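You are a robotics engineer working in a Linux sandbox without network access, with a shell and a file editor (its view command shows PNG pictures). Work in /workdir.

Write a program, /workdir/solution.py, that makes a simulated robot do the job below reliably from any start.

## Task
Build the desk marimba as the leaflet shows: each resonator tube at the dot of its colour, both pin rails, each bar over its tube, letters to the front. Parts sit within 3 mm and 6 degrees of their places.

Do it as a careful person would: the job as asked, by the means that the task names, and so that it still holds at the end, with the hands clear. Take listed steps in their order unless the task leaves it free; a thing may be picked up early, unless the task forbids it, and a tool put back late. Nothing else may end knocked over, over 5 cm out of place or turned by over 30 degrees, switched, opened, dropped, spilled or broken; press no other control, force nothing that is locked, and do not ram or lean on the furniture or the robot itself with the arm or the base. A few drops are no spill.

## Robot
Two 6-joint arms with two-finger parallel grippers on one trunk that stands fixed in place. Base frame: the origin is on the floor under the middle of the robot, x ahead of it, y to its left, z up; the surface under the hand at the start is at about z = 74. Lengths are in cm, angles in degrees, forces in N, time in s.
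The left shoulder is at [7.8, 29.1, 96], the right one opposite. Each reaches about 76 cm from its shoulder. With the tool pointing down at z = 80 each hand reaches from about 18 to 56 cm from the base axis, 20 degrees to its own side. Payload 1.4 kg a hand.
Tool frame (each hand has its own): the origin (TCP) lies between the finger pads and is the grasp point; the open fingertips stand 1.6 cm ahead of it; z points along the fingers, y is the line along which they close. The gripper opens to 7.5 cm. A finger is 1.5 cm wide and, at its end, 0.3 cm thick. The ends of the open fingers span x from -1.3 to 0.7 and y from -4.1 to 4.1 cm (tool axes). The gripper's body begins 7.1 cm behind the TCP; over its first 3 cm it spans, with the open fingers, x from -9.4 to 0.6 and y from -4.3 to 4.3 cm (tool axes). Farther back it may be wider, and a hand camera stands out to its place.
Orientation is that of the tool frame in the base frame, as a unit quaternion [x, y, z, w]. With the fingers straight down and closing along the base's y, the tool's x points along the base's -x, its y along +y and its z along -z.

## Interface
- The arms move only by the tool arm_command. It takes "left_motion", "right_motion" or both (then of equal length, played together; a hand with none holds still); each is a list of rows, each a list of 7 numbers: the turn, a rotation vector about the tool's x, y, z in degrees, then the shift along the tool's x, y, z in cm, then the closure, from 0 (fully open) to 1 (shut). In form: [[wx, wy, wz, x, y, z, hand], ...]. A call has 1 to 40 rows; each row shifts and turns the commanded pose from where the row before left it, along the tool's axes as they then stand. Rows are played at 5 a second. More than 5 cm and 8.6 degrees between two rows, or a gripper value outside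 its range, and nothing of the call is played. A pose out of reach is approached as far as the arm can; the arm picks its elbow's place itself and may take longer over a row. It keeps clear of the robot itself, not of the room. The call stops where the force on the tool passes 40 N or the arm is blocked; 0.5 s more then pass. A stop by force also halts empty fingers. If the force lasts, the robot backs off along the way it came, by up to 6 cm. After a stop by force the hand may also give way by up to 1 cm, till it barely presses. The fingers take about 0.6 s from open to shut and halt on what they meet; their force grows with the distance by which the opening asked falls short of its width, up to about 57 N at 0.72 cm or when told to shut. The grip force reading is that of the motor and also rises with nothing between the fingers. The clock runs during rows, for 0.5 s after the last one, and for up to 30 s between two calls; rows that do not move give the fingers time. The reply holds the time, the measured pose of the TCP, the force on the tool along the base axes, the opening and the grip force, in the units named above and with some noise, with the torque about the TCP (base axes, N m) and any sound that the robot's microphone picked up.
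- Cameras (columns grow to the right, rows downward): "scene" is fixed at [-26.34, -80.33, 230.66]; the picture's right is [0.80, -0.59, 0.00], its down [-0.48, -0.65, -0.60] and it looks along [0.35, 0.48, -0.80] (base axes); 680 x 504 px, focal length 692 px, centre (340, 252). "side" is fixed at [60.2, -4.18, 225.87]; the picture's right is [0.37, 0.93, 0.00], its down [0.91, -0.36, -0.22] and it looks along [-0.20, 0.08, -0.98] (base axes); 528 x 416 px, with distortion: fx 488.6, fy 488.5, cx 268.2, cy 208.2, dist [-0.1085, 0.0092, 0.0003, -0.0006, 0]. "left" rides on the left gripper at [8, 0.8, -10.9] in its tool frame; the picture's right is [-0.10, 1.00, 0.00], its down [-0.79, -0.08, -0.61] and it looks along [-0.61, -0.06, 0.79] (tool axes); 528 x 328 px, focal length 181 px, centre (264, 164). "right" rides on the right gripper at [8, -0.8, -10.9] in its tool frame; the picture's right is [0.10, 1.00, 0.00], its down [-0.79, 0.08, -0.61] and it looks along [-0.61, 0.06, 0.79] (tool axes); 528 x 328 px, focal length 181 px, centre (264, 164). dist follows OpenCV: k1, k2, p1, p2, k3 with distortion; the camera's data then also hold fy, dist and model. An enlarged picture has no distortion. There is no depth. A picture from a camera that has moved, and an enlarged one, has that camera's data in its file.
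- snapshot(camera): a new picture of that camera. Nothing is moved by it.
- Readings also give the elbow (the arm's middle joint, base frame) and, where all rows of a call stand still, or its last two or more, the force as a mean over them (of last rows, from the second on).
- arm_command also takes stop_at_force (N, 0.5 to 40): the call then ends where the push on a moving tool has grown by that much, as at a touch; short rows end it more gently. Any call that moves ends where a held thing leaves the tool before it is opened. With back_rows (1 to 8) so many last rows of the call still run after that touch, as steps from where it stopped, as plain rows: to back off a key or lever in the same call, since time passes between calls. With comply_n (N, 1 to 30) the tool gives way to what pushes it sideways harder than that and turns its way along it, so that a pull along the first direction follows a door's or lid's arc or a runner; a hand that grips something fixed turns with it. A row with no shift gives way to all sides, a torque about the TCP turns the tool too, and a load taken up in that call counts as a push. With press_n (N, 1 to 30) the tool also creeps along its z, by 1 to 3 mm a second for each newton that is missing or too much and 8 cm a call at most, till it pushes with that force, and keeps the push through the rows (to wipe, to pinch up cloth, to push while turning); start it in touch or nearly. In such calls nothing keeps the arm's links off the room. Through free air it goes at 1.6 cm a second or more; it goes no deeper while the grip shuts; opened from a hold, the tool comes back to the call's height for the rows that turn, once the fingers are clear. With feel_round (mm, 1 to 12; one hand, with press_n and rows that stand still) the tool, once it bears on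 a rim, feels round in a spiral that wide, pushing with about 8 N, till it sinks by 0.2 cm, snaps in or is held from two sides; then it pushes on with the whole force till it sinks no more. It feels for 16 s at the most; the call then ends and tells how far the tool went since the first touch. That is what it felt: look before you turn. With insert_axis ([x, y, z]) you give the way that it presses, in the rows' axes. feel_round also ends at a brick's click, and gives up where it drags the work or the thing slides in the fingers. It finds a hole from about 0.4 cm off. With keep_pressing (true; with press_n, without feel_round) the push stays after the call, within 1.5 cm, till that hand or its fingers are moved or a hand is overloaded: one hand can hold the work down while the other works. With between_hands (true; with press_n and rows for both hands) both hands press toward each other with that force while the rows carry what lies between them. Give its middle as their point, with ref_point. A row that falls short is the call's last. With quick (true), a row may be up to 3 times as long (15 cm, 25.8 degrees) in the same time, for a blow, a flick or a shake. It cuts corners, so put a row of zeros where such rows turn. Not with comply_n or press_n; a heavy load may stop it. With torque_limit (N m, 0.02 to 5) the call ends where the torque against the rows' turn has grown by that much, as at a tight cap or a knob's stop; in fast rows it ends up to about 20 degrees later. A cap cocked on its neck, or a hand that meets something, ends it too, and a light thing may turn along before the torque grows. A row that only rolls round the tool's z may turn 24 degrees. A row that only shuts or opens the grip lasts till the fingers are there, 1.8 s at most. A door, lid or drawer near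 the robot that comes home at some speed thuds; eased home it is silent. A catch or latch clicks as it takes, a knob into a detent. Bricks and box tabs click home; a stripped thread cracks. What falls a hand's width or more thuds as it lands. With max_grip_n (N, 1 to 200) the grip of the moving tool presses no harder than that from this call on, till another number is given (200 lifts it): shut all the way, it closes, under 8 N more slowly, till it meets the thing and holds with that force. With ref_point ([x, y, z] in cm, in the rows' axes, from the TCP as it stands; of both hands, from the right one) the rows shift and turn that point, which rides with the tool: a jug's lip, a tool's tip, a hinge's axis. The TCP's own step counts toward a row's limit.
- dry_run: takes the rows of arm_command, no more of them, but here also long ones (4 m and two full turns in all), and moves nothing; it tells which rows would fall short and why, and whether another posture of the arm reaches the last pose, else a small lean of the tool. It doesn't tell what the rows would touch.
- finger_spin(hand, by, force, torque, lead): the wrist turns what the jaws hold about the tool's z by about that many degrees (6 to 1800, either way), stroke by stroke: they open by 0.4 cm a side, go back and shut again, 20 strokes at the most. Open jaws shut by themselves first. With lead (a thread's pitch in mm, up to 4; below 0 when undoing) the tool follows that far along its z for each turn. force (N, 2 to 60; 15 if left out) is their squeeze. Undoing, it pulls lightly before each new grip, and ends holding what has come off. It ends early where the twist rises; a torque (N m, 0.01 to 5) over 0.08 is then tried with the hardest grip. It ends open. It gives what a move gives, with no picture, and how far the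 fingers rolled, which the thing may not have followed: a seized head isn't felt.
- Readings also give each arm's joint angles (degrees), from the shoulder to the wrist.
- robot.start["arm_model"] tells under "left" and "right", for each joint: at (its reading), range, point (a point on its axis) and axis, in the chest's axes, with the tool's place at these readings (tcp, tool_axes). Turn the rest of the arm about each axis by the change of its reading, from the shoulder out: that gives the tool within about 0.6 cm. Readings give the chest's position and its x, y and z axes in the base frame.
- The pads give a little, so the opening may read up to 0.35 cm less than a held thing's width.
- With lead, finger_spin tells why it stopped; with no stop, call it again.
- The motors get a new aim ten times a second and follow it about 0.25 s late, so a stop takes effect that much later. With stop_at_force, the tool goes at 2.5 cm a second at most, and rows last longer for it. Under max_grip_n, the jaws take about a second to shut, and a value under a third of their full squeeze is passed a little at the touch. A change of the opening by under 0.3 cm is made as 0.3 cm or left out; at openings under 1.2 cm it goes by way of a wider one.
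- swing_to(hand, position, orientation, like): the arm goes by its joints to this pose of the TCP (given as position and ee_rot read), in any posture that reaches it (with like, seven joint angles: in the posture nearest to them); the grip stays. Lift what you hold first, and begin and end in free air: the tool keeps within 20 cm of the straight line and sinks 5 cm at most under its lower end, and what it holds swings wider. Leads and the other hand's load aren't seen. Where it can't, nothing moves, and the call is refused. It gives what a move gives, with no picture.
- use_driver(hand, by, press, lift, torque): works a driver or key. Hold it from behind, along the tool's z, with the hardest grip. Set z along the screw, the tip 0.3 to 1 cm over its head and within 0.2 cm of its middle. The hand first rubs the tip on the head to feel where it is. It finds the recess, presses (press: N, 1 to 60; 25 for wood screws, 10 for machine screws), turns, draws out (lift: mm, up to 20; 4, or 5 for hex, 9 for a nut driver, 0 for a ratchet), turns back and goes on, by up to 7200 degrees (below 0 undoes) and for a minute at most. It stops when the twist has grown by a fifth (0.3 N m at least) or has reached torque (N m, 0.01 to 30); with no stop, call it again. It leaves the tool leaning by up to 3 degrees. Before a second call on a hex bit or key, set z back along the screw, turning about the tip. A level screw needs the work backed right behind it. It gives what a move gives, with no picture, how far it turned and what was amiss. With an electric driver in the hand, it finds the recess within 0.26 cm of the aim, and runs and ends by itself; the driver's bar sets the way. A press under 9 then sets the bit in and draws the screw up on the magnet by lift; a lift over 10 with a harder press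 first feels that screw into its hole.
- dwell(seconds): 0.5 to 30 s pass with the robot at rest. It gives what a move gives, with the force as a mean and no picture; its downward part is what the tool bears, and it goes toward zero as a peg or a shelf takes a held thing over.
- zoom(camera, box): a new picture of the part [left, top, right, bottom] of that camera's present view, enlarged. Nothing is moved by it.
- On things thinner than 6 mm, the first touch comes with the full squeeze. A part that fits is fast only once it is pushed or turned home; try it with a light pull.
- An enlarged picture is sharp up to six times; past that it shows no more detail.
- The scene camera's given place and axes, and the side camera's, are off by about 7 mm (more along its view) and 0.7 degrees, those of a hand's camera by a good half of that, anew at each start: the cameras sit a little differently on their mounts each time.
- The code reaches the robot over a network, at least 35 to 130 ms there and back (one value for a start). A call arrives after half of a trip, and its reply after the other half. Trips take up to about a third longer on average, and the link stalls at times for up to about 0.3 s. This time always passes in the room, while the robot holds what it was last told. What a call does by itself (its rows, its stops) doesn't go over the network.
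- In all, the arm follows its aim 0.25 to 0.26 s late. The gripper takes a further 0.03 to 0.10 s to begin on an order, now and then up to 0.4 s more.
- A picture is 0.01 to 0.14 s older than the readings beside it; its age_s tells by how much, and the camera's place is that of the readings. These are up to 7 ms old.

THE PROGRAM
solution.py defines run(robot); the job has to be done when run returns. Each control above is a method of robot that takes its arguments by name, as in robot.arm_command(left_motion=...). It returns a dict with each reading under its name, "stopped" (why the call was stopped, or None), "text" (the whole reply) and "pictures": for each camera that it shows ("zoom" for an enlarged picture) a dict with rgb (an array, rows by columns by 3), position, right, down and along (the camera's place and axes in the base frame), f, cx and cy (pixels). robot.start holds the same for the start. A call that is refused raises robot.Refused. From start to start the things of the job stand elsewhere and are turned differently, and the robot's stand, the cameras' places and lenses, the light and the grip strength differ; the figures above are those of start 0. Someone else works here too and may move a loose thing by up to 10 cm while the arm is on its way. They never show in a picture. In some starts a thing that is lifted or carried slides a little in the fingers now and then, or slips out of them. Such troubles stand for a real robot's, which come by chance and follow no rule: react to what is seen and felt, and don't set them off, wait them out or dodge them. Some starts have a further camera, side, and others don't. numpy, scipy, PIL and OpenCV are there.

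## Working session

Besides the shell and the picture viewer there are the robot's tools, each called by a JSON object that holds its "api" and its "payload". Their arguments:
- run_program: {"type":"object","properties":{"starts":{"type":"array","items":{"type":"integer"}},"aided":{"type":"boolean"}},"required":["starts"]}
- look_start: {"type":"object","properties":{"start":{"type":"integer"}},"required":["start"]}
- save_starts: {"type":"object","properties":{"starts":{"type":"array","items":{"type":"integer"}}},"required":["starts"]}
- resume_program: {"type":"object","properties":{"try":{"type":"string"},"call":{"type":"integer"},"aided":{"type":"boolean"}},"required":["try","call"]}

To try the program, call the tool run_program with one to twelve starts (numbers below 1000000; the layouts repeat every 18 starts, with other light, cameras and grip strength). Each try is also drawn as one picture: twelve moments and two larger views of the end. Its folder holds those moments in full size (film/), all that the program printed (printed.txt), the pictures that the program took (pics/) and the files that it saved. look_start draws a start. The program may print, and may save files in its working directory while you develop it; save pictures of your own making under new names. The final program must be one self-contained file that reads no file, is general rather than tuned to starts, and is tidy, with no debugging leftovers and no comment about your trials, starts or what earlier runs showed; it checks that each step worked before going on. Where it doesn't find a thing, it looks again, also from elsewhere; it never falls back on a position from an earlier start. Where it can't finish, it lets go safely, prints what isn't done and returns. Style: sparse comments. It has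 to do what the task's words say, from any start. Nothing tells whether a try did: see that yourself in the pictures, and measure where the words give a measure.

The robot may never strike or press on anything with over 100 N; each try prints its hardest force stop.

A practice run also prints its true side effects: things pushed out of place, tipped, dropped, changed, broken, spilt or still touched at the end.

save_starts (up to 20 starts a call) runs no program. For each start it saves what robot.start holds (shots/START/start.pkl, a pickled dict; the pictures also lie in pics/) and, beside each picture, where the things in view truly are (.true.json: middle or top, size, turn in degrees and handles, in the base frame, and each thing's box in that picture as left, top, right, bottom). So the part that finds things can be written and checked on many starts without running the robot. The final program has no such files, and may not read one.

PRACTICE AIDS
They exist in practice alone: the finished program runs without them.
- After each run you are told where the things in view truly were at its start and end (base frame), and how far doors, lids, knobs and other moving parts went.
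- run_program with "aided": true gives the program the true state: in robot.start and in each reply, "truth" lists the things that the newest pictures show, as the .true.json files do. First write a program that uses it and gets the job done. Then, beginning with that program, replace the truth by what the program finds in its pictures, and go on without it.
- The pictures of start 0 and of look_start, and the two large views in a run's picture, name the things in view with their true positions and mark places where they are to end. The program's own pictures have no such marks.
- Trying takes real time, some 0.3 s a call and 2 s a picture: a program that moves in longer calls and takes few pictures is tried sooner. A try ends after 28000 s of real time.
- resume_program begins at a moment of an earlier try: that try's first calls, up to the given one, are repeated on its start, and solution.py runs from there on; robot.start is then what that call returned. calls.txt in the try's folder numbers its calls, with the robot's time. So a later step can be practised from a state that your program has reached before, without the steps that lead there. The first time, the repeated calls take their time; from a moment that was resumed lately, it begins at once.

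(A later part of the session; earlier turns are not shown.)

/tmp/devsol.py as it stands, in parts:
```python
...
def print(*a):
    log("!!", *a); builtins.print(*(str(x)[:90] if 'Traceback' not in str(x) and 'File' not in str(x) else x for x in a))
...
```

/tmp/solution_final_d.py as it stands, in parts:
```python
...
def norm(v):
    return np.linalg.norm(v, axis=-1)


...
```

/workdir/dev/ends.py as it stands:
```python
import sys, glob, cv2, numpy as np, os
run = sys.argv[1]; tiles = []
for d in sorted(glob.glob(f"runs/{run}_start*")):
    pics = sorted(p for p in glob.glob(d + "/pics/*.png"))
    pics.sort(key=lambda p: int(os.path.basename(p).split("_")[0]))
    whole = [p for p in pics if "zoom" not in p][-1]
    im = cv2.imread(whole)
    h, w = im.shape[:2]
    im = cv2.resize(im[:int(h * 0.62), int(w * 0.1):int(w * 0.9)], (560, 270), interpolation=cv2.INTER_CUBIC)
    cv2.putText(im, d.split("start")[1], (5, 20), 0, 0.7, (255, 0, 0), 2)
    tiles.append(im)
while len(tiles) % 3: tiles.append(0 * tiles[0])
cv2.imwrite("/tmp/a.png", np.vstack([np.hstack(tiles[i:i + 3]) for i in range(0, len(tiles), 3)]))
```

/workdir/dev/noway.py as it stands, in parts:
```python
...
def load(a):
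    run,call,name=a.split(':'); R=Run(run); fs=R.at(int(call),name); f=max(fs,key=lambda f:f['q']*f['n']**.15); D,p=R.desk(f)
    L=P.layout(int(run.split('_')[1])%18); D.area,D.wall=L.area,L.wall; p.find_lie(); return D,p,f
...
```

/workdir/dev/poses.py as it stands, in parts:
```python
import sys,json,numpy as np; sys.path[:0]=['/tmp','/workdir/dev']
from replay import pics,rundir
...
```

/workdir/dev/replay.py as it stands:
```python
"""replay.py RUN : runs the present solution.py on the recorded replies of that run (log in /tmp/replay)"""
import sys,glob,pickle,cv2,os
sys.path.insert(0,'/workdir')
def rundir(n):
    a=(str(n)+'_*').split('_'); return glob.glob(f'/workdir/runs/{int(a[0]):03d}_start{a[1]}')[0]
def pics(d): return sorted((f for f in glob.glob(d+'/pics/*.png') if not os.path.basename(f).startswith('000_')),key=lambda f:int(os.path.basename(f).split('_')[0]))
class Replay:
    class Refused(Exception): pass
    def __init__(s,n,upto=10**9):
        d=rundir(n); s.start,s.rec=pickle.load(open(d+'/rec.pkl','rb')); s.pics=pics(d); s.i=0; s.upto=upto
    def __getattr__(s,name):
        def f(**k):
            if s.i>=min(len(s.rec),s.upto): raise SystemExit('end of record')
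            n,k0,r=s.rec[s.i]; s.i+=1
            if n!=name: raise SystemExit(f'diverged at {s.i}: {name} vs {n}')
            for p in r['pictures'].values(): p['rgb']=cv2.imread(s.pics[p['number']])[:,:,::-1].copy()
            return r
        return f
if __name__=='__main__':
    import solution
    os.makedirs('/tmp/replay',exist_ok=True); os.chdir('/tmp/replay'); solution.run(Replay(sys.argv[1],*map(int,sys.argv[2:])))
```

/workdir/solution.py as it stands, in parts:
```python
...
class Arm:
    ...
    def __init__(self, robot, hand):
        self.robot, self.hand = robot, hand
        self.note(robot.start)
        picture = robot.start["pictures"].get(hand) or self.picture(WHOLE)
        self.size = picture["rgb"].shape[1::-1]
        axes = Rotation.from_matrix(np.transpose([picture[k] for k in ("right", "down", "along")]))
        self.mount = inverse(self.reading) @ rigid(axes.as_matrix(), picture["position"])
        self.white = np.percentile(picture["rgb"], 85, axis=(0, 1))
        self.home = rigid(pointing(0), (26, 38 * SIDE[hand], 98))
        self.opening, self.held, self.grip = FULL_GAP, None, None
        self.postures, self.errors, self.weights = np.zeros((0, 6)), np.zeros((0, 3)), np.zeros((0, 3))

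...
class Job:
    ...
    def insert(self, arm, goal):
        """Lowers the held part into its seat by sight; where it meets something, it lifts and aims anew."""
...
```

{"api": "run_program", "payload": {"starts": [336,337,338,339,340,341,342,343,344,345,346,347]}}

```text
start 336: the program ran to its end; ended at 1622 s after 981 calls; force stops 0; side effects: none; picture: runs/044_start336/film.png
truly, at the start (base frame, cm): marimba frame middle [47.9, -0.7, 78.9], turned -87.0 degrees; resonator tube middle [23.9, 36.3, 77.7], turned -86.0 degrees; tone bar middle [45.5, -31.1, 74.7], turned -85.0 degrees; resonator tube middle [23.0, -22.6, 77.2], turned -80.0 degrees; tone bar middle [44.3, 29.7, 74.7], turned -93.0 degrees; resonator tube middle [30.0, 22.8, 76.8], turned -70.0 degrees; tone bar middle [42.7, 35.8, 74.7], turned -91.0 degrees; resonator tube middle [33.4, -44.5, 76.6], turned -70.0 degrees; tone bar middle [47.6, -45.3, 74.7], turned -103.0 degrees; resonator tube middle [32.3, 42.2, 76.3], turned -79.0 degrees; tone bar middle [50.0, -23.3, 74.7], turned -89.0 degrees; resonator tube middle [35.4, -20.7, 76.0], turned -106.0 degrees; tone bar middle [45.9, 43.7, 74.7], turned -86.0 degrees; resonator tube middle [26.7, 29.5, 75.7], turned -114.0 degrees; tone bar middle [48.6, 23.8, 74.7], turned -93.0 degrees; resonator tube middle [30.4, -38.0, 75.6], turned -83.0 degrees
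truly, at the end (base frame, cm): marimba frame middle [47.9, -0.7, 78.9], turned -87.0 degrees; resonator tube middle [47.1, 13.7, 79.1], turned -124.0 degrees; tone bar middle [47.1, 13.8, 84.4], turned -87.0 degrees; resonator tube middle [47.3, 9.6, 79.6], turned -34.0 degrees; tone bar middle [47.5, 9.7, 84.4], turned -87.0 degrees; resonator tube middle [47.5, 5.5, 80.0], turned -85.0 degrees; tone bar middle [47.6, 5.6, 84.4], turned -87.0 degrees; resonator tube middle [47.7, 1.2, 80.1], turned 19.0 degrees; tone bar middle [47.8, 1.4, 84.4], turned -87.0 degrees; resonator tube middle [48.0, -2.8, 80.5], turned -175.0 degrees; tone bar middle [48.0, -2.6, 84.4], turned -87.0 degrees; resonator tube middle [48.3, -6.7, 80.8], turned 110.0 degrees; tone bar middle [48.2, -6.7, 84.4], turned -87.0 degrees; resonator tube middle [48.5, -10.8, 81.0], turned -132.0 degrees; tone bar middle [48.4, -10.8, 84.4], turned -87.0 degrees; resonator tube middle [48.8, -15.1, 81.2], turned 171.0 degrees
purple tube: the purple tube slipped out
pink tube: the pink tube slipped out
pink tube: the pink tube is not where it was
pink tube: there is no room to put the pink tube down
pink tube: there is no room to put the pink tube down
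front rail: the front rail slipped out
The marimba is built.

start 337: the program ran to its end; ended at 941 s after 641 calls; force stops 0; side effects: none; picture: runs/044_start337/film.png
truly, at the start (base frame, cm): marimba frame middle [39.8, 9.8, 78.9], turned -94.0 degrees; resonator tube middle [21.0, 47.4, 77.7], turned -89.0 degrees; tone bar middle [44.1, -21.1, 74.7], turned -85.0 degrees; resonator tube middle [27.4, -21.2, 77.2], turned -91.0 degrees; tone bar middle [40.0, 39.0, 74.7], turned -88.0 degrees; resonator tube middle [19.5, 30.5, 76.8], turned -104.0 degrees; tone bar middle [37.5, 46.5, 74.7], turned -94.0 degrees; resonator tube middle [28.0, -38.5, 76.6], turned -112.0 degrees; tone bar middle [47.8, -33.5, 74.7], turned -94.0 degrees; resonator tube middle [18.0, 54.4, 76.3], turned -103.0 degrees; tone bar middle [48.2, -13.8, 74.7], turned -94.0 degrees; resonator tube middle [32.1, -14.5, 76.0], turned -82.0 degrees; tone bar middle [37.4, 55.0, 74.7], turned -73.0 degrees; resonator tube middle [22.5, 37.5, 75.7], turned -76.0 degrees; tone bar middle [39.5, 33.5, 74.7], turned -90.0 degrees; resonator tube middle [20.0, -25.9, 75.6], turned -127.0 degrees
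truly, at the end (base frame, cm): marimba frame middle [39.8, 9.8, 78.9], turned -94.0 degrees; resonator tube middle [40.8, 24.2, 79.1], turned 149.0 degrees; tone bar middle [40.7, 24.3, 84.4], turned -94.0 degrees; resonator tube middle [40.4, 20.0, 79.6], turned -80.0 degrees; tone bar middle [40.5, 20.2, 84.4], turned -94.0 degrees; resonator tube middle [40.3, 15.9, 80.0], turned -171.0 degrees; tone bar middle [40.3, 16.0, 84.4], turned -94.0 degrees; resonator tube middle [39.9, 11.8, 80.1], turned 13.0 degrees; tone bar middle [39.9, 12.0, 84.4], turned -94.0 degrees; resonator tube middle [39.7, 7.7, 80.5], turned -150.0 degrees; tone bar middle [39.6, 7.9, 84.4], turned -94.0 degrees; resonator tube middle [39.3, 3.7, 80.8], turned -36.0 degrees; tone bar middle [39.4, 3.8, 84.4], turned -94.0 degrees; resonator tube middle [39.0, -0.3, 81.0], turned -140.0 degrees; tone bar middle [39.1, -0.3, 84.4], turned -94.0 degrees; resonator tube middle [38.7, -4.4, 81.2], turned -179.0 degrees
orange bar: the orange bar slipped out
The marimba is built.

start 338: the program ran to its end; ended at 1028 s after 680 calls; force stops 0; side effects: none; picture: runs/044_start338/film.png
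truly, at the start (base frame, cm): marimba frame middle [49.2, 8.9, 78.9], turned -97.0 degrees; resonator tube middle [41.7, 48.1, 77.7], turned -67.0 degrees; tone bar middle [48.4, -21.7, 74.7], turned -87.0 degrees; resonator tube middle [33.6, -21.1, 77.2], turned -102.0 degrees; tone bar middle [52.9, 39.2, 74.7], turned -90.0 degrees; resonator tube middle [32.3, 33.4, 76.8], turned -102.0 degrees; tone bar middle [58.4, 47.0, 74.7], turned -93.0 degrees; resonator tube middle [33.0, -38.3, 76.6], turned -84.0 degrees; tone bar middle [46.8, -38.0, 74.7], turned -115.0 degrees; resonator tube middle [31.8, 51.4, 76.3], turned -66.0 degrees; tone bar middle [49.7, -15.3, 74.7], turned -92.0 degrees; resonator tube middle [31.5, -13.8, 76.0], turned -100.0 degrees; tone bar middle [53.0, 57.4, 74.7], turned -70.0 degrees; resonator tube middle [35.3, 39.8, 75.7], turned -103.0 degrees; tone bar middle [51.0, 32.3, 74.7], turned -96.0 degrees; resonator tube middle [28.6, -29.9, 75.6], turned -89.0 degrees
truly, at the end (base frame, cm): marimba frame middle [49.2, 8.9, 78.9], turned -97.0 degrees; resonator tube middle [50.8, 23.2, 79.1], turned -163.0 degrees; tone bar middle [50.9, 23.3, 84.4], turned -97.0 degrees; resonator tube middle [50.3, 19.2, 79.6], turned -115.0 degrees; tone bar middle [50.4, 19.2, 84.4], turned -97.0 degrees; resonator tube middle [50.1, 15.1, 80.0], turned -170.0 degrees; tone bar middle [50.0, 15.1, 84.4], turned -97.0 degrees; resonator tube middle [49.4, 10.9, 80.1], turned 19.0 degrees; tone bar middle [49.5, 11.1, 84.4], turned -97.0 degrees; resonator tube middle [48.9, 7.0, 80.5], turned -174.0 degrees; tone bar middle [49.0, 7.0, 84.4], turned -97.0 degrees; resonator tube middle [48.5, 2.9, 80.8], turned -112.0 degrees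; tone bar middle [48.6, 2.9, 84.4], turned -97.0 degrees; resonator tube middle [48.0, -1.2, 81.0], turned 163.0 degrees; tone bar middle [48.0, -1.1, 84.4], turned -97.0 degrees; resonator tube middle [47.7, -5.4, 81.2], turned 22.0 degrees
The marimba is built.

start 339: the program ran to its end; ended at 1590 s after 992 calls; force stops 0; side effects: none; picture: runs/044_start339/film.png
truly, at the start (base frame, cm): marimba frame middle [50.5, 10.4, 78.9], turned 102.0 degrees; resonator tube middle [36.7, 53.2, 77.7], turned -97.0 degrees; tone bar middle [50.3, -20.7, 74.7], turned -86.0 degrees; resonator tube middle [29.4, -22.0, 77.2], turned -86.0 degrees; tone bar middle [45.2, 40.3, 74.7], turned -94.0 degrees; resonator tube middle [30.8, 33.6, 76.8], turned -105.0 degrees; tone bar middle [44.6, 46.1, 74.7], turned -89.0 degrees; resonator tube middle [29.3, -38.9, 76.6], turned -87.0 degrees; tone bar middle [42.7, -36.1, 74.7], turned -114.0 degrees; resonator tube middle [28.6, 51.3, 76.3], turned -63.0 degrees; tone bar middle [44.5, -12.9, 74.7], turned -92.0 degrees; resonator tube middle [31.6, -15.3, 76.0], turned -87.0 degrees; tone bar middle [50.1, 56.3, 74.7], turned -75.0 degrees; resonator tube middle [24.2, 35.8, 75.7], turned -112.0 degrees; tone bar middle [44.5, 33.5, 74.7], turned -90.0 degrees; resonator tube middle [23.9, -22.5, 75.6], turned -90.0 degrees
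truly, at the end (base frame, cm): marimba frame middle [50.5, 10.4, 78.9], turned 102.0 degrees; resonator tube middle [53.7, -3.5, 79.1], turned -167.0 degrees; tone bar middle [53.8, -3.7, 84.4], turned 102.0 degrees; resonator tube middle [52.9, 0.3, 79.6], turned -90.0 degrees; tone bar middle [52.9, 0.3, 84.4], turned 102.0 degrees; resonator tube middle [51.9, 4.5, 80.0], turned 171.0 degrees; tone bar middle [52.0, 4.3, 84.4], turned 102.0 degrees; resonator tube middle [51.0, 8.4, 80.1], turned -32.0 degrees; tone bar middle [51.1, 8.3, 84.4], turned 102.0 degrees; resonator tube middle [50.0, 12.5, 80.5], turned 133.0 degrees; tone bar middle [50.2, 12.3, 84.4], turned 102.0 degrees; resonator tube middle [49.2, 16.5, 80.8], turned -69.0 degrees; tone bar middle [49.2, 16.3, 84.4], turned 102.0 degrees; resonator tube middle [48.4, 20.5, 81.0], turned 116.0 degrees; tone bar middle [48.5, 20.3, 84.4], turned 102.0 degrees; resonator tube middle [47.3, 24.5, 81.2], turned -93.0 degrees
teal tube: the teal tube slipped out
red bar: the red bar slipped out
red bar: the red bar slipped out
orange bar: the orange bar slipped out
green bar: the green bar slipped out
green bar: the green bar slipped out
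teal bar: the fingers did not get round the teal bar
The marimba is built.

start 340: the program ran to its end; ended at 1100 s after 734 calls; force stops 0; side effects: none; picture: runs/044_start340/film.png
truly, at the start (base frame, cm): marimba frame middle [43.2, 16.1, 78.9], turned -84.0 degrees; resonator tube middle [27.1, 52.5, 77.7], turned -94.0 degrees; tone bar middle [46.0, -16.5, 74.7], turned -88.0 degrees; resonator tube middle [29.6, -7.8, 77.2], turned -74.0 degrees; tone bar middle [38.7, 44.2, 74.7], turned -88.0 degrees; resonator tube middle [20.1, 36.8, 76.8], turned -115.0 degrees; tone bar middle [44.7, 50.2, 74.7], turned -85.0 degrees; resonator tube middle [23.6, -29.8, 76.6], turned -71.0 degrees; tone bar middle [42.2, -31.6, 74.7], turned -97.0 degrees; resonator tube middle [22.5, 59.3, 76.3], turned -124.0 degrees; tone bar middle [44.8, -8.7, 74.7], turned -92.0 degrees; resonator tube middle [22.8, -9.8, 76.0], turned -66.0 degrees; tone bar middle [36.3, 62.6, 74.7], turned -107.0 degrees; resonator tube middle [23.1, 45.0, 75.7], turned -102.0 degrees; tone bar middle [39.5, 38.5, 74.7], turned -90.0 degrees; resonator tube middle [28.4, -20.9, 75.6], turned -100.0 degrees
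truly, at the end (base frame, cm): marimba frame middle [43.2, 16.1, 78.9], turned -84.0 degrees; resonator tube middle [41.6, 30.4, 79.1], turned 162.0 degrees; tone bar middle [41.5, 30.5, 84.4], turned -84.0 degrees; resonator tube middle [42.1, 26.3, 79.6], turned -67.0 degrees; tone bar middle [42.0, 26.4, 84.4], turned -84.0 degrees; resonator tube middle [42.5, 22.2, 80.0], turned -168.0 degrees; tone bar middle [42.5, 22.3, 84.4], turned -84.0 degrees; resonator tube middle [43.1, 18.2, 80.1], turned 5.0 degrees; tone bar middle [42.9, 18.2, 84.4], turned -84.0 degrees; resonator tube middle [43.3, 14.1, 80.5], turned 118.0 degrees; tone bar middle [43.4, 14.2, 84.4], turned -84.0 degrees; resonator tube middle [43.8, 10.1, 80.8], turned -66.0 degrees; tone bar middle [43.7, 10.0, 84.4], turned -84.0 degrees; resonator tube middle [44.3, 5.9, 81.0], turned 127.0 degrees; tone bar middle [44.3, 6.0, 84.4], turned -84.0 degrees; resonator tube middle [44.7, 1.7, 81.2], turned -80.0 degrees
red bar: the red bar is not where it was
The marimba is built.

start 341: the program ran to its end; ended at 1111 s after 747 calls; force stops 0; side effects: none; picture: runs/044_start341/film.png
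truly, at the start (base frame, cm): marimba frame middle [48.8, -5.3, 78.9], turned -92.0 degrees; resonator tube middle [30.4, 31.7, 77.7], turned -93.0 degrees; tone bar middle [48.6, -35.4, 74.7], turned -96.0 degrees; resonator tube middle [33.3, -36.3, 77.2], turned -53.0 degrees; tone bar middle [53.4, 24.2, 74.7], turned -88.0 degrees; resonator tube middle [35.5, 18.4, 76.8], turned -67.0 degrees; tone bar middle [50.2, 31.2, 74.7], turned -92.0 degrees; resonator tube middle [39.7, -54.3, 76.6], turned -77.0 degrees; tone bar middle [57.4, -51.5, 74.7], turned -106.0 degrees; resonator tube middle [35.7, 39.6, 76.3], turned -69.0 degrees; tone bar middle [50.0, -27.7, 74.7], turned -91.0 degrees; resonator tube middle [36.9, -27.3, 76.0], turned -88.0 degrees; tone bar middle [56.1, 41.0, 74.7], turned -64.0 degrees; resonator tube middle [27.5, 23.2, 75.7], turned -91.0 degrees; tone bar middle [49.6, 17.3, 74.7], turned -93.0 degrees; resonator tube middle [34.8, -42.4, 75.6], turned -91.0 degrees
truly, at the end (base frame, cm): marimba frame middle [48.8, -5.3, 78.9], turned -92.0 degrees; resonator tube middle [49.3, 9.0, 79.1], turned -161.0 degrees; tone bar middle [49.4, 9.2, 84.4], turned -92.0 degrees; resonator tube middle [49.1, 4.9, 79.6], turned 22.0 degrees; tone bar middle [49.3, 5.1, 84.4], turned -92.0 degrees; resonator tube middle [49.0, 0.9, 80.0], turned -113.0 degrees; tone bar middle [49.1, 1.0, 84.4], turned -92.0 degrees; resonator tube middle [48.9, -3.2, 80.1], turned 27.0 degrees; tone bar middle [48.8, -3.1, 84.4], turned -92.0 degrees; resonator tube middle [48.8, -7.3, 80.5], turned -147.0 degrees; tone bar middle [48.7, -7.2, 84.4], turned -92.0 degrees; resonator tube middle [48.7, -11.4, 80.8], turned -40.0 degrees; tone bar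 middle [48.5, -11.3, 84.4], turned -92.0 degrees; resonator tube middle [48.6, -15.6, 81.0], turned -54.0 degrees; tone bar middle [48.4, -15.4, 84.4], turned -92.0 degrees; resonator tube middle [48.3, -19.7, 81.2], turned 0.0 degrees
The marimba is built.

start 342: the program ran to its end; ended at 1482 s after 863 calls; force stops 0; side effects: none; picture: runs/044_start342/film.png
truly, at the start (base frame, cm): marimba frame middle [44.8, 10.1, 78.9], turned 86.0 degrees; resonator tube middle [17.8, 45.5, 77.7], turned -97.0 degrees; tone bar middle [39.0, -20.8, 74.7], turned -90.0 degrees; resonator tube middle [32.1, -14.3, 77.2], turned -78.0 degrees; tone bar middle [38.1, 40.0, 74.7], turned -89.0 degrees; resonator tube middle [23.5, 33.5, 76.8], turned -90.0 degrees; tone bar middle [42.7, 45.8, 74.7], turned -88.0 degrees; resonator tube middle [30.9, -30.7, 76.6], turned -103.0 degrees; tone bar middle [39.7, -38.0, 74.7], turned -97.0 degrees; resonator tube middle [21.6, 53.2, 76.3], turned -123.0 degrees; tone bar middle [45.3, -14.0, 74.7], turned -84.0 degrees; resonator tube middle [20.8, -16.0, 76.0], turned -78.0 degrees; tone bar middle [43.2, 55.6, 74.7], turned -77.0 degrees; resonator tube middle [25.9, 45.8, 75.7], turned -69.0 degrees; tone bar middle [35.2, 34.6, 74.7], turned -90.0 degrees; resonator tube middle [19.5, -24.7, 75.6], turned -95.0 degrees
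truly, at the end (base frame, cm): marimba frame middle [44.8, 10.1, 78.9], turned 86.0 degrees; resonator tube middle [43.9, -4.0, 79.1], turned 101.0 degrees; tone bar middle [43.9, -4.3, 84.4], turned 86.0 degrees; resonator tube middle [44.0, -0.2, 79.6], turned -52.0 degrees; tone bar middle [44.2, -0.2, 84.4], turned 86.0 degrees; resonator tube middle [44.5, 4.1, 80.0], turned -147.0 degrees; tone bar middle [44.4, 3.9, 84.4], turned 86.0 degrees; resonator tube middle [44.8, 8.1, 80.1], turned 8.0 degrees; tone bar middle [44.7, 8.0, 84.4], turned 86.0 degrees; resonator tube middle [44.9, 12.2, 80.5], turned 100.0 degrees; tone bar middle [44.9, 12.0, 84.4], turned 86.0 degrees; tone bar middle [45.2, 16.1, 84.4], turned 86.0 degrees; resonator tube middle [45.5, 20.4, 81.0], turned 144.0 degrees; tone bar middle [45.4, 20.2, 84.4], turned 86.0 degrees; resonator tube middle [45.8, 24.5, 81.2], turned -152.0 degrees; tone bar middle [45.8, 24.5, 84.4], turned 86.0 degrees
red bar: the red bar slipped out
yellow bar: the yellow bar slipped out
The marimba is built.

start 343: the program ran to its end; ended at 1091 s after 719 calls; force stops 0; side effects: none; picture: runs/044_start343/film.png
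truly, at the start (base frame, cm): marimba frame middle [47.0, 4.7, 78.9], turned -93.0 degrees; resonator tube middle [34.9, 47.9, 77.7], turned -92.0 degrees; tone bar middle [45.9, -26.4, 74.7], turned -86.0 degrees; resonator tube middle [22.9, -17.6, 77.2], turned -100.0 degrees; tone bar middle [46.2, 33.7, 74.7], turned -89.0 degrees; resonator tube middle [25.4, 28.5, 76.8], turned -107.0 degrees; tone bar middle [47.2, 41.1, 74.7], turned -90.0 degrees; resonator tube middle [23.8, -41.7, 76.6], turned -65.0 degrees; tone bar middle [44.8, -41.0, 74.7], turned -79.0 degrees; resonator tube middle [30.8, 40.6, 76.3], turned -75.0 degrees; tone bar middle [44.2, -18.5, 74.7], turned -95.0 degrees; resonator tube middle [31.2, -21.3, 76.0], turned -74.0 degrees; tone bar middle [48.3, 48.2, 74.7], turned -87.0 degrees; resonator tube middle [32.7, 28.0, 75.7], turned -100.0 degrees; tone bar middle [44.5, 28.5, 74.7], turned -90.0 degrees; resonator tube middle [26.8, -34.7, 75.6], turned -102.0 degrees
truly, at the end (base frame, cm): marimba frame middle [47.0, 4.7, 78.9], turned -93.0 degrees; resonator tube middle [47.5, 19.0, 79.1], turned 166.0 degrees; tone bar middle [47.6, 19.2, 84.4], turned -93.0 degrees; resonator tube middle [47.5, 15.1, 79.6], turned -103.0 degrees; tone bar middle [47.4, 15.1, 84.4], turned -93.0 degrees; resonator tube middle [47.3, 11.0, 80.0], turned 157.0 degrees; tone bar middle [47.3, 11.0, 84.4], turned -93.0 degrees; resonator tube middle [47.0, 6.7, 80.1], turned 90.0 degrees; tone bar middle [47.0, 6.9, 84.4], turned -93.0 degrees; resonator tube middle [46.8, 2.8, 80.5], turned -159.0 degrees; tone bar middle [46.9, 2.8, 84.4], turned -93.0 degrees; resonator tube middle [46.7, -1.4, 80.8], turned -59.0 degrees; tone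 bar middle [46.6, -1.3, 84.4], turned -93.0 degrees; tone bar middle [46.4, -5.4, 84.4], turned -93.0 degrees; resonator tube middle [46.3, -9.6, 81.2], turned 28.0 degrees; tone bar middle [46.3, -9.6, 84.4], turned -92.0 degrees
The marimba is built.

start 344: the program ran to its end; ended at 1091 s after 738 calls; force stops 0; side effects: none; picture: runs/044_start344/film.png
truly, at the start (base frame, cm): marimba frame middle [47.3, -4.7, 78.9], turned -90.0 degrees; resonator tube middle [30.7, 31.5, 77.7], turned -95.0 degrees; tone bar middle [56.5, -36.2, 74.7], turned -93.0 degrees; resonator tube middle [28.0, -30.2, 77.2], turned -76.0 degrees; tone bar middle [51.7, 25.0, 74.7], turned -94.0 degrees; resonator tube middle [38.5, 18.0, 76.8], turned -84.0 degrees; tone bar middle [49.3, 31.7, 74.7], turned -90.0 degrees; resonator tube middle [39.3, -55.1, 76.6], turned -58.0 degrees; tone bar middle [59.6, -50.7, 74.7], turned -89.0 degrees; resonator tube middle [30.5, 37.3, 76.3], turned -60.0 degrees; tone bar middle [51.5, -28.1, 74.7], turned -98.0 degrees; resonator tube middle [34.6, -32.8, 76.0], turned -109.0 degrees; tone bar middle [47.1, 39.6, 74.7], turned -109.0 degrees; resonator tube middle [29.6, 21.7, 75.7], turned -94.0 degrees; tone bar middle [54.1, 19.1, 74.7], turned -90.0 degrees; resonator tube middle [34.2, -41.2, 75.6], turned -96.0 degrees
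truly, at the end (base frame, cm): marimba frame middle [47.3, -4.7, 78.9], turned -90.0 degrees; resonator tube middle [47.2, 9.6, 79.1], turned -164.0 degrees; tone bar middle [47.2, 9.7, 84.4], turned -90.0 degrees; resonator tube middle [47.2, 5.5, 79.6], turned -72.0 degrees; tone bar middle [47.3, 5.7, 84.4], turned -90.0 degrees; resonator tube middle [47.2, 1.5, 80.0], turned -114.0 degrees; tone bar middle [47.4, 1.6, 84.4], turned -90.0 degrees; resonator tube middle [47.3, -2.7, 80.1], turned 61.0 degrees; tone bar middle [47.2, -2.5, 84.4], turned -90.0 degrees; resonator tube middle [47.3, -6.7, 80.5], turned -174.0 degrees; tone bar middle [47.2, -6.6, 84.4], turned -90.0 degrees; resonator tube middle [47.4, -11.0, 80.8], turned -22.0 degrees; tone bar middle [47.4, -10.7, 84.4], turned -90.0 degrees; resonator tube middle [47.3, -15.0, 81.0], turned -120.0 degrees; tone bar middle [47.3, -14.8, 84.4], turned -90.0 degrees; resonator tube middle [47.4, -19.2, 81.2], turned -5.0 degrees
The marimba is built.

start 345: the program ran to its end; ended at 1103 s after 739 calls; force stops 0; side effects: none; picture: runs/044_start345/film.png
truly, at the start (base frame, cm): marimba frame middle [50.0, 16.1, 78.9], turned -88.0 degrees; resonator tube middle [22.8, 53.1, 77.7], turned -99.0 degrees; tone bar middle [43.5, -16.2, 74.7], turned -90.0 degrees; resonator tube middle [27.3, -15.2, 77.2], turned -88.0 degrees; tone bar middle [46.7, 45.2, 74.7], turned -92.0 degrees; resonator tube middle [29.1, 37.0, 76.8], turned -99.0 degrees; tone bar middle [44.4, 51.6, 74.7], turned -87.0 degrees; resonator tube middle [24.0, -32.0, 76.6], turned -92.0 degrees; tone bar middle [43.2, -29.0, 74.7], turned -100.0 degrees; resonator tube middle [38.4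, 58.1, 76.3], turned -64.0 degrees; tone bar middle [50.0, -10.1, 74.7], turned -96.0 degrees; resonator tube middle [27.0, -8.4, 76.0], turned -98.0 degrees; tone bar middle [51.3, 58.6, 74.7], turned -98.0 degrees; resonator tube middle [25.1, 45.4, 75.7], turned -80.0 degrees; tone bar middle [44.5, 38.5, 74.7], turned -90.0 degrees; resonator tube middle [27.1, -23.7, 75.6], turned -77.0 degrees
truly, at the end (base frame, cm): marimba frame middle [50.1, 16.3, 78.9], turned -87.0 degrees; resonator tube middle [49.6, 30.7, 79.1], turned 141.0 degrees; tone bar middle [49.4, 30.7, 84.4], turned -87.0 degrees; resonator tube middle [49.7, 26.6, 79.6], turned -84.0 degrees; tone bar middle [49.7, 26.6, 84.4], turned -87.0 degrees; resonator tube middle [49.8, 22.5, 80.0], turned -149.0 degrees; tone bar middle [49.8, 22.6, 84.4], turned -87.0 degrees; resonator tube middle [50.0, 18.2, 80.1], turned -92.0 degrees; tone bar middle [50.0, 18.5, 84.4], turned -87.0 degrees; resonator tube middle [50.2, 14.3, 80.5], turned -157.0 degrees; tone bar middle [50.2, 14.4, 84.4], turned -87.0 degrees; resonator tube middle [50.3, 10.2, 80.8], turned -91.0 degrees; tone bar middle [50.5, 10.2, 84.4], turned -89.0 degrees; resonator tube middle [50.7, 6.1, 81.0], turned 141.0 degrees; tone bar middle [50.6, 6.2, 84.4], turned -87.0 degrees; resonator tube middle [50.9, 2.0, 81.2], turned -101.0 degrees
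green bar: the green bar slipped out
The marimba is built.

start 346: the program ran to its end; ended at 1024 s after 671 calls; force stops 0; side effects: none; picture: runs/044_start346/film.png
truly, at the start (base frame, cm): marimba frame middle [42.2, 9.0, 78.9], turned -82.0 degrees; resonator tube middle [22.9, 45.8, 77.7], turned -59.0 degrees; tone bar middle [43.2, -22.4, 74.7], turned -90.0 degrees; resonator tube middle [29.2, -20.8, 77.2], turned -97.0 degrees; tone bar middle [37.7, 39.2, 74.7], turned -86.0 degrees; resonator tube middle [18.1, 35.3, 76.8], turned -88.0 degrees; tone bar middle [41.2, 46.9, 74.7], turned -92.0 degrees; resonator tube middle [24.4, -35.5, 76.6], turned -111.0 degrees; tone bar middle [41.1, -36.2, 74.7], turned -117.0 degrees; resonator tube middle [22.8, 54.7, 76.3], turned -76.0 degrees; tone bar middle [45.0, -15.1, 74.7], turned -89.0 degrees; resonator tube middle [23.1, -14.8, 76.0], turned -99.0 degrees; tone bar middle [40.1, 55.9, 74.7], turned -97.0 degrees; resonator tube middle [23.9, 39.4, 75.7], turned -91.0 degrees; tone bar middle [35.3, 32.3, 74.7], turned -90.0 degrees; resonator tube middle [21.8, -28.5, 75.6], turned -102.0 degrees
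truly, at the end (base frame, cm): marimba frame middle [42.2, 9.0, 78.9], turned -82.0 degrees; resonator tube middle [40.3, 23.3, 79.1], turned -154.0 degrees; tone bar middle [40.3, 23.4, 84.4], turned -83.0 degrees; resonator tube middle [41.0, 19.3, 79.6], turned -88.0 degrees; tone bar middle [40.9, 19.4, 84.4], turned -83.0 degrees; resonator tube middle [41.5, 15.1, 80.0], turned 168.0 degrees; tone bar middle [41.5, 15.3, 84.4], turned -82.0 degrees; resonator tube middle [42.0, 11.1, 80.1], turned 47.0 degrees; tone bar middle [41.9, 11.2, 84.4], turned -82.0 degrees; resonator tube middle [42.4, 7.1, 80.5], turned -147.0 degrees; tone bar middle [42.5, 7.2, 84.4], turned -82.0 degrees; resonator tube middle [43.1, 3.0, 80.8], turned -105.0 degrees; tone bar middle [43.1, 3.1, 84.4], turned -82.0 degrees; resonator tube middle [43.6, -1.1, 81.0], turned 136.0 degrees; tone bar middle [43.5, -1.0, 84.4], turned -82.0 degrees; resonator tube middle [44.1, -5.1, 81.2], turned -129.0 degrees
blue bar: the blue bar slipped out
The marimba is built.

start 347: the program ran to its end; ended at 1305 s after 842 calls; force stops 0; side effects: none; picture: runs/044_start347/film.png
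truly, at the start (base frame, cm): marimba frame middle [48.3, 10.9, 78.9], turned -96.0 degrees; resonator tube middle [31.4, 45.6, 77.7], turned -111.0 degrees; tone bar middle [48.6, -22.0, 74.7], turned -88.0 degrees; resonator tube middle [32.6, -20.2, 77.2], turned -103.0 degrees; tone bar middle [47.4, 40.2, 74.7], turned -88.0 degrees; resonator tube middle [29.8, 32.9, 76.8], turned -65.0 degrees; tone bar middle [47.5, 46.8, 74.7], turned -86.0 degrees; resonator tube middle [44.1, -38.4, 76.6], turned -113.0 degrees; tone bar middle [61.0, -37.0, 74.7], turned -92.0 degrees; resonator tube middle [34.0, 54.8, 76.3], turned -109.0 degrees; tone bar middle [47.5, -14.6, 74.7], turned 86.0 degrees; resonator tube middle [33.5, -14.5, 76.0], turned -90.0 degrees; tone bar middle [55.6, 56.8, 74.7], turned -97.0 degrees; resonator tube middle [31.0, 39.3, 75.7], turned -83.0 degrees; tone bar middle [49.9, 34.1, 74.7], turned -94.0 degrees; resonator tube middle [30.5, -29.5, 75.6], turned -95.0 degrees
truly, at the end (base frame, cm): marimba frame middle [48.3, 10.9, 78.9], turned -96.0 degrees; resonator tube middle [49.8, 25.2, 79.1], turned 159.0 degrees; tone bar middle [49.9, 25.3, 84.4], turned -96.0 degrees; resonator tube middle [49.3, 21.2, 79.6], turned -104.0 degrees; tone bar middle [49.4, 21.2, 84.4], turned -96.0 degrees; resonator tube middle [48.9, 17.1, 80.0], turned -138.0 degrees; tone bar middle [48.9, 17.1, 84.4], turned -96.0 degrees; resonator tube middle [48.4, 12.8, 80.1], turned -51.0 degrees; tone bar middle [48.7, 13.0, 84.4], turned -96.0 degrees; resonator tube middle [48.1, 8.9, 80.5], turned 150.0 degrees; tone bar middle [48.2, 9.0, 84.4], turned -96.0 degrees; resonator tube middle [47.8, 4.9, 80.8], turned -81.0 degrees; tone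 bar middle [47.7, 4.9, 84.4], turned -96.0 degrees; resonator tube middle [47.3, 0.8, 81.0], turned 169.0 degrees; tone bar middle [47.4, 0.8, 84.4], turned -96.0 degrees; resonator tube middle [46.9, -3.4, 81.2], turned -39.0 degrees
purple bar: the purple bar slipped out
The marimba is built.
```

```bash
cd /workdir && python3 dev/ends.py 044 && cp /tmp/a.png /tmp/ends.png && ls runs/044_start342/film && cmp solution.py runs/044_start342/solution.py && echo same
```

```text
00_0s.png
01_59s.png
02_120s.png
03_165s.png
04_235s.png
05_335s.png
06_522s.png
07_722s.png
08_891s.png
09_1042s.png
10_1294s.png
11_1482s.png
same
```

View /tmp/ends.png

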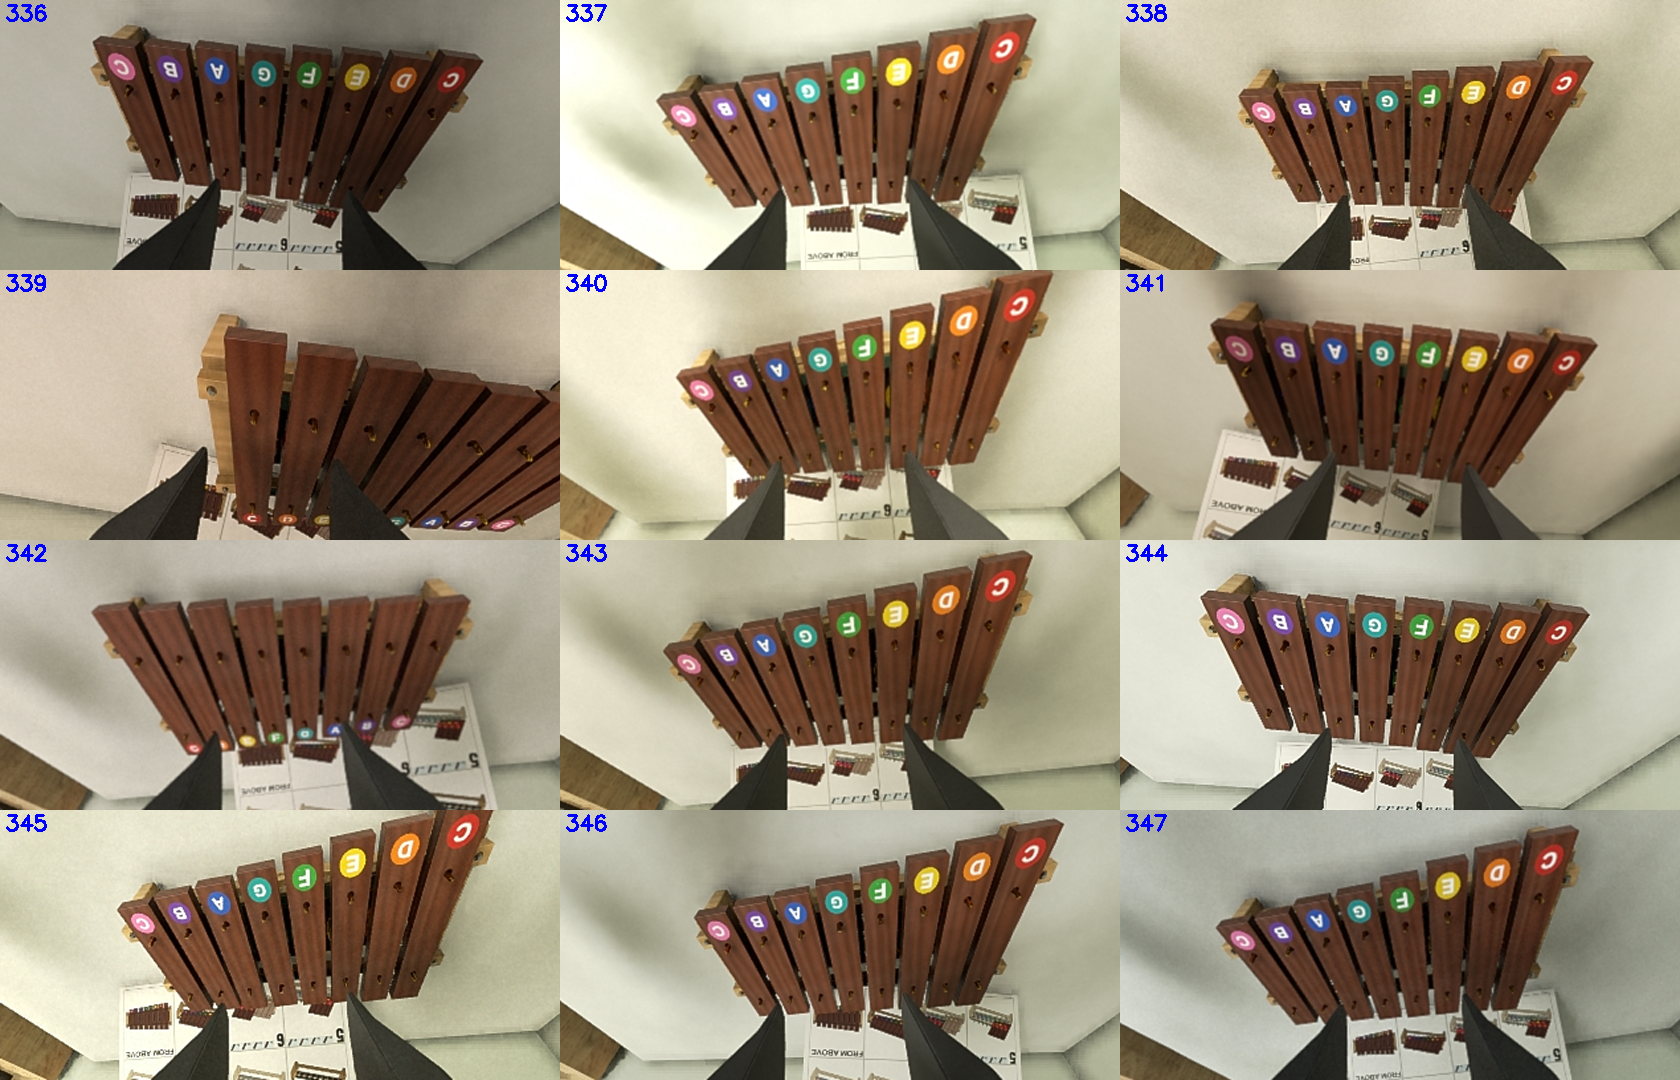

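View /workdir/runs/044_start342/film.png

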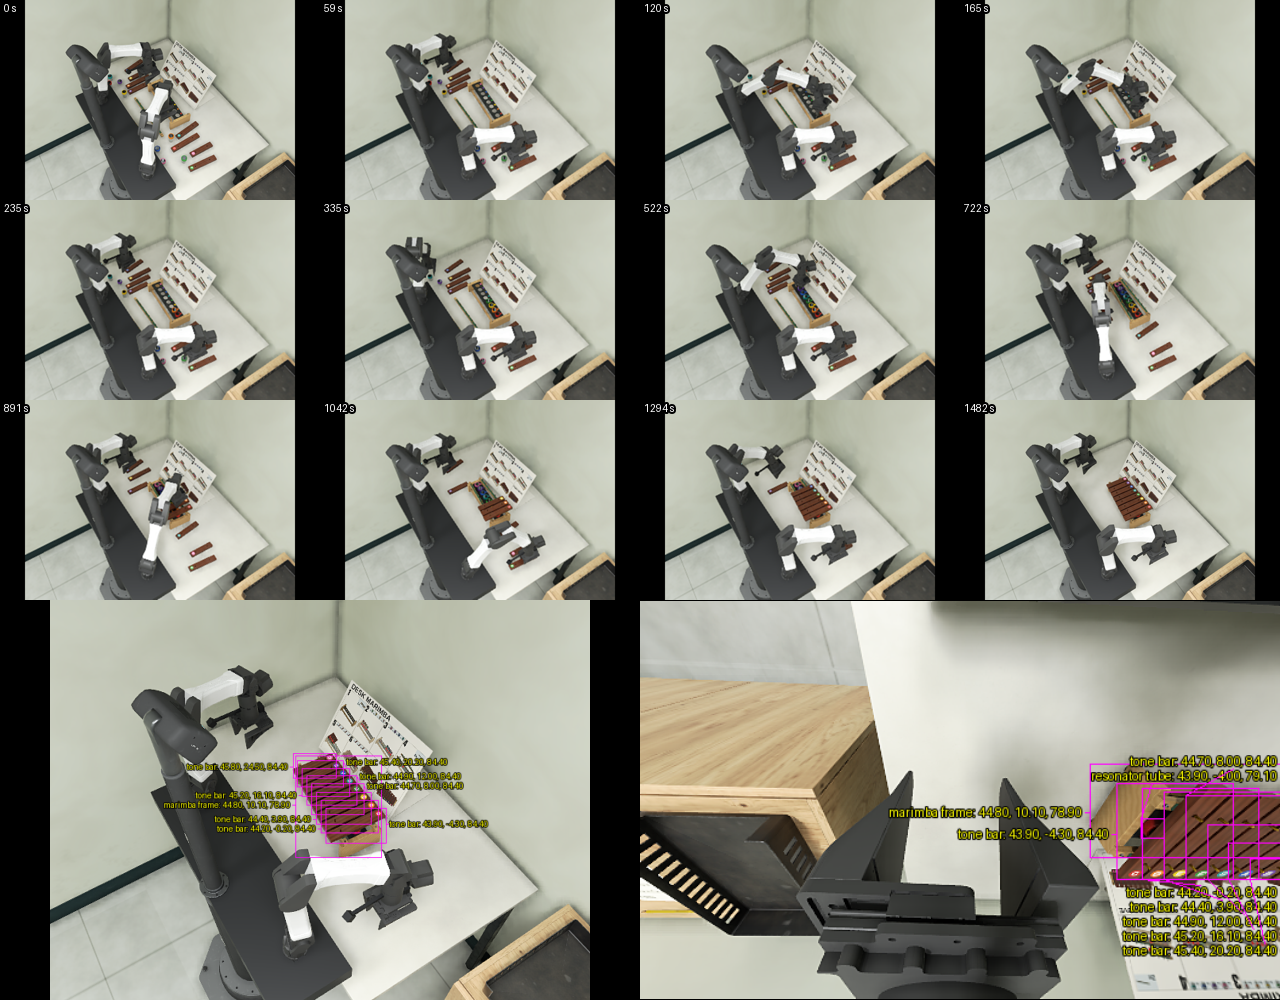

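```bash
cd /workdir && cat > /tmp/mid.py <<'EOF'
import sys,json,glob,cv2,numpy as np
sys.path.insert(0,'/workdir/dev')
from replay import pics
tiles=[]
for d in sorted(glob.glob('/workdir/runs/044_start*')):
    P=pics(d); found=[]
    for i,p in enumerate(P[:-2]):
        if 'zoom' in p or 'zoom' not in P[i+1] or 'zoom' not in P[i+2]: continue
        j=json.load(open(p[:-4]+'.json'))
        if -0.97<j['along'][2]<-0.9 and 105.8<j['position'][2]<108.5 and 0.35<i/len(P)<0.8: found.append(p)
    im=cv2.imread(found[-1]); h,w=im.shape[:2]
    im=cv2.resize(im[:int(h*.55),int(w*.17):int(w*.83)],(560,290),interpolation=cv2.INTER_CUBIC)
    cv2.putText(im,d[-3:]+' '+found[-1].split('/')[-1][:4],(5,20),0,.7,(255,0,0),2); tiles.append(im)
cv2.imwrite('/tmp/a.png',np.vstack([np.hstack(tiles[i:i+3]) for i in range(0,12,3)]))
EOF
python3 /tmp/mid.py; grep -n "#" solution.py | grep -v "# -----"; grep -nE "open\(|imwrite|pickle|truth|log\(\"|dbg" solution.py
```

```text
108:# Per material: hue, saturation and log brightness against the table. Light hardly changes the hue.
418:        # In shadow, felt looks like the green paint, and both felt and wood get as dark as a hole.
477:    # Sheen and exposure change a colour, but hardly the way in which it differs from its neighbour.
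716:# Parts of a hand camera's field: left, top, right, bottom.
1038:        # Pins and holes fit just as well a station farther on; only the ends and the colours tell.
1333:# Places to look from, for the left hand: x, y, z, yaw and tilt.
1462:            # A fingertip that bears on the table would jam as it closes.
Traceback (most recent call last):
  File "/tmp/mid.py", line 11, in <module>
    im=cv2.imread(found[-1]); h,w=im.shape[:2]
                  ~~~~~^^^^
IndexError: list index out of range
```

View /tmp/a.png

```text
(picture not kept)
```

```bash
cd /workdir && cat > /tmp/mid.py <<'EOF'
import sys,json,glob,cv2,numpy as np
sys.path.insert(0,'/workdir/dev')
from replay import pics
tiles=[]
for d in sorted(glob.glob('/workdir/runs/044_start*')):
    P=pics(d); c=[]
    for i,p in enumerate(P[:-2]):
        if 'zoom' in p or 'zoom' not in P[i+1] or 'zoom' not in P[i+2]: continue
        j=json.load(open(p[:-4]+'.json')); c.append((p,np.array(j['position'])))
    found=[p for p,x in c if np.linalg.norm(x-c[-1][1])<2.5]
    print(d[-3:],[f.split('/')[-1][:4] for f in found])
    p=found[min(1,len(found)-1)]
    im=cv2.imread(p); h,w=im.shape[:2]
    im=cv2.resize(im[int(h*.05):int(h*.6),int(w*.17):int(w*.83)],(560,290),interpolation=cv2.INTER_CUBIC)
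    cv2.putText(im,d[-3:],(5,20),0,.7,(255,0,0),2); tiles.append(im)
cv2.imwrite('/tmp/mid.png',np.vstack([np.hstack(tiles[i:i+3]) for i in range(0,12,3)]))
EOF
python3 /tmp/mid.py
```

```text
336 ['637_', '1039']
337 ['359_', '433_', '691_']
338 ['377_', '448_', '731_']
339 ['458_', '542_', '1046']
340 ['403_', '482_', '786_']
341 ['416_', '513_', '801_']
342 ['379_', '490_', '495_', '919_']
343 ['442_', '517_', '772_']
344 ['426_', '513_', '792_']
345 ['423_', '510_', '792_']
346 ['358_', '452_', '723_']
347 ['466_', '556_', '897_']
```

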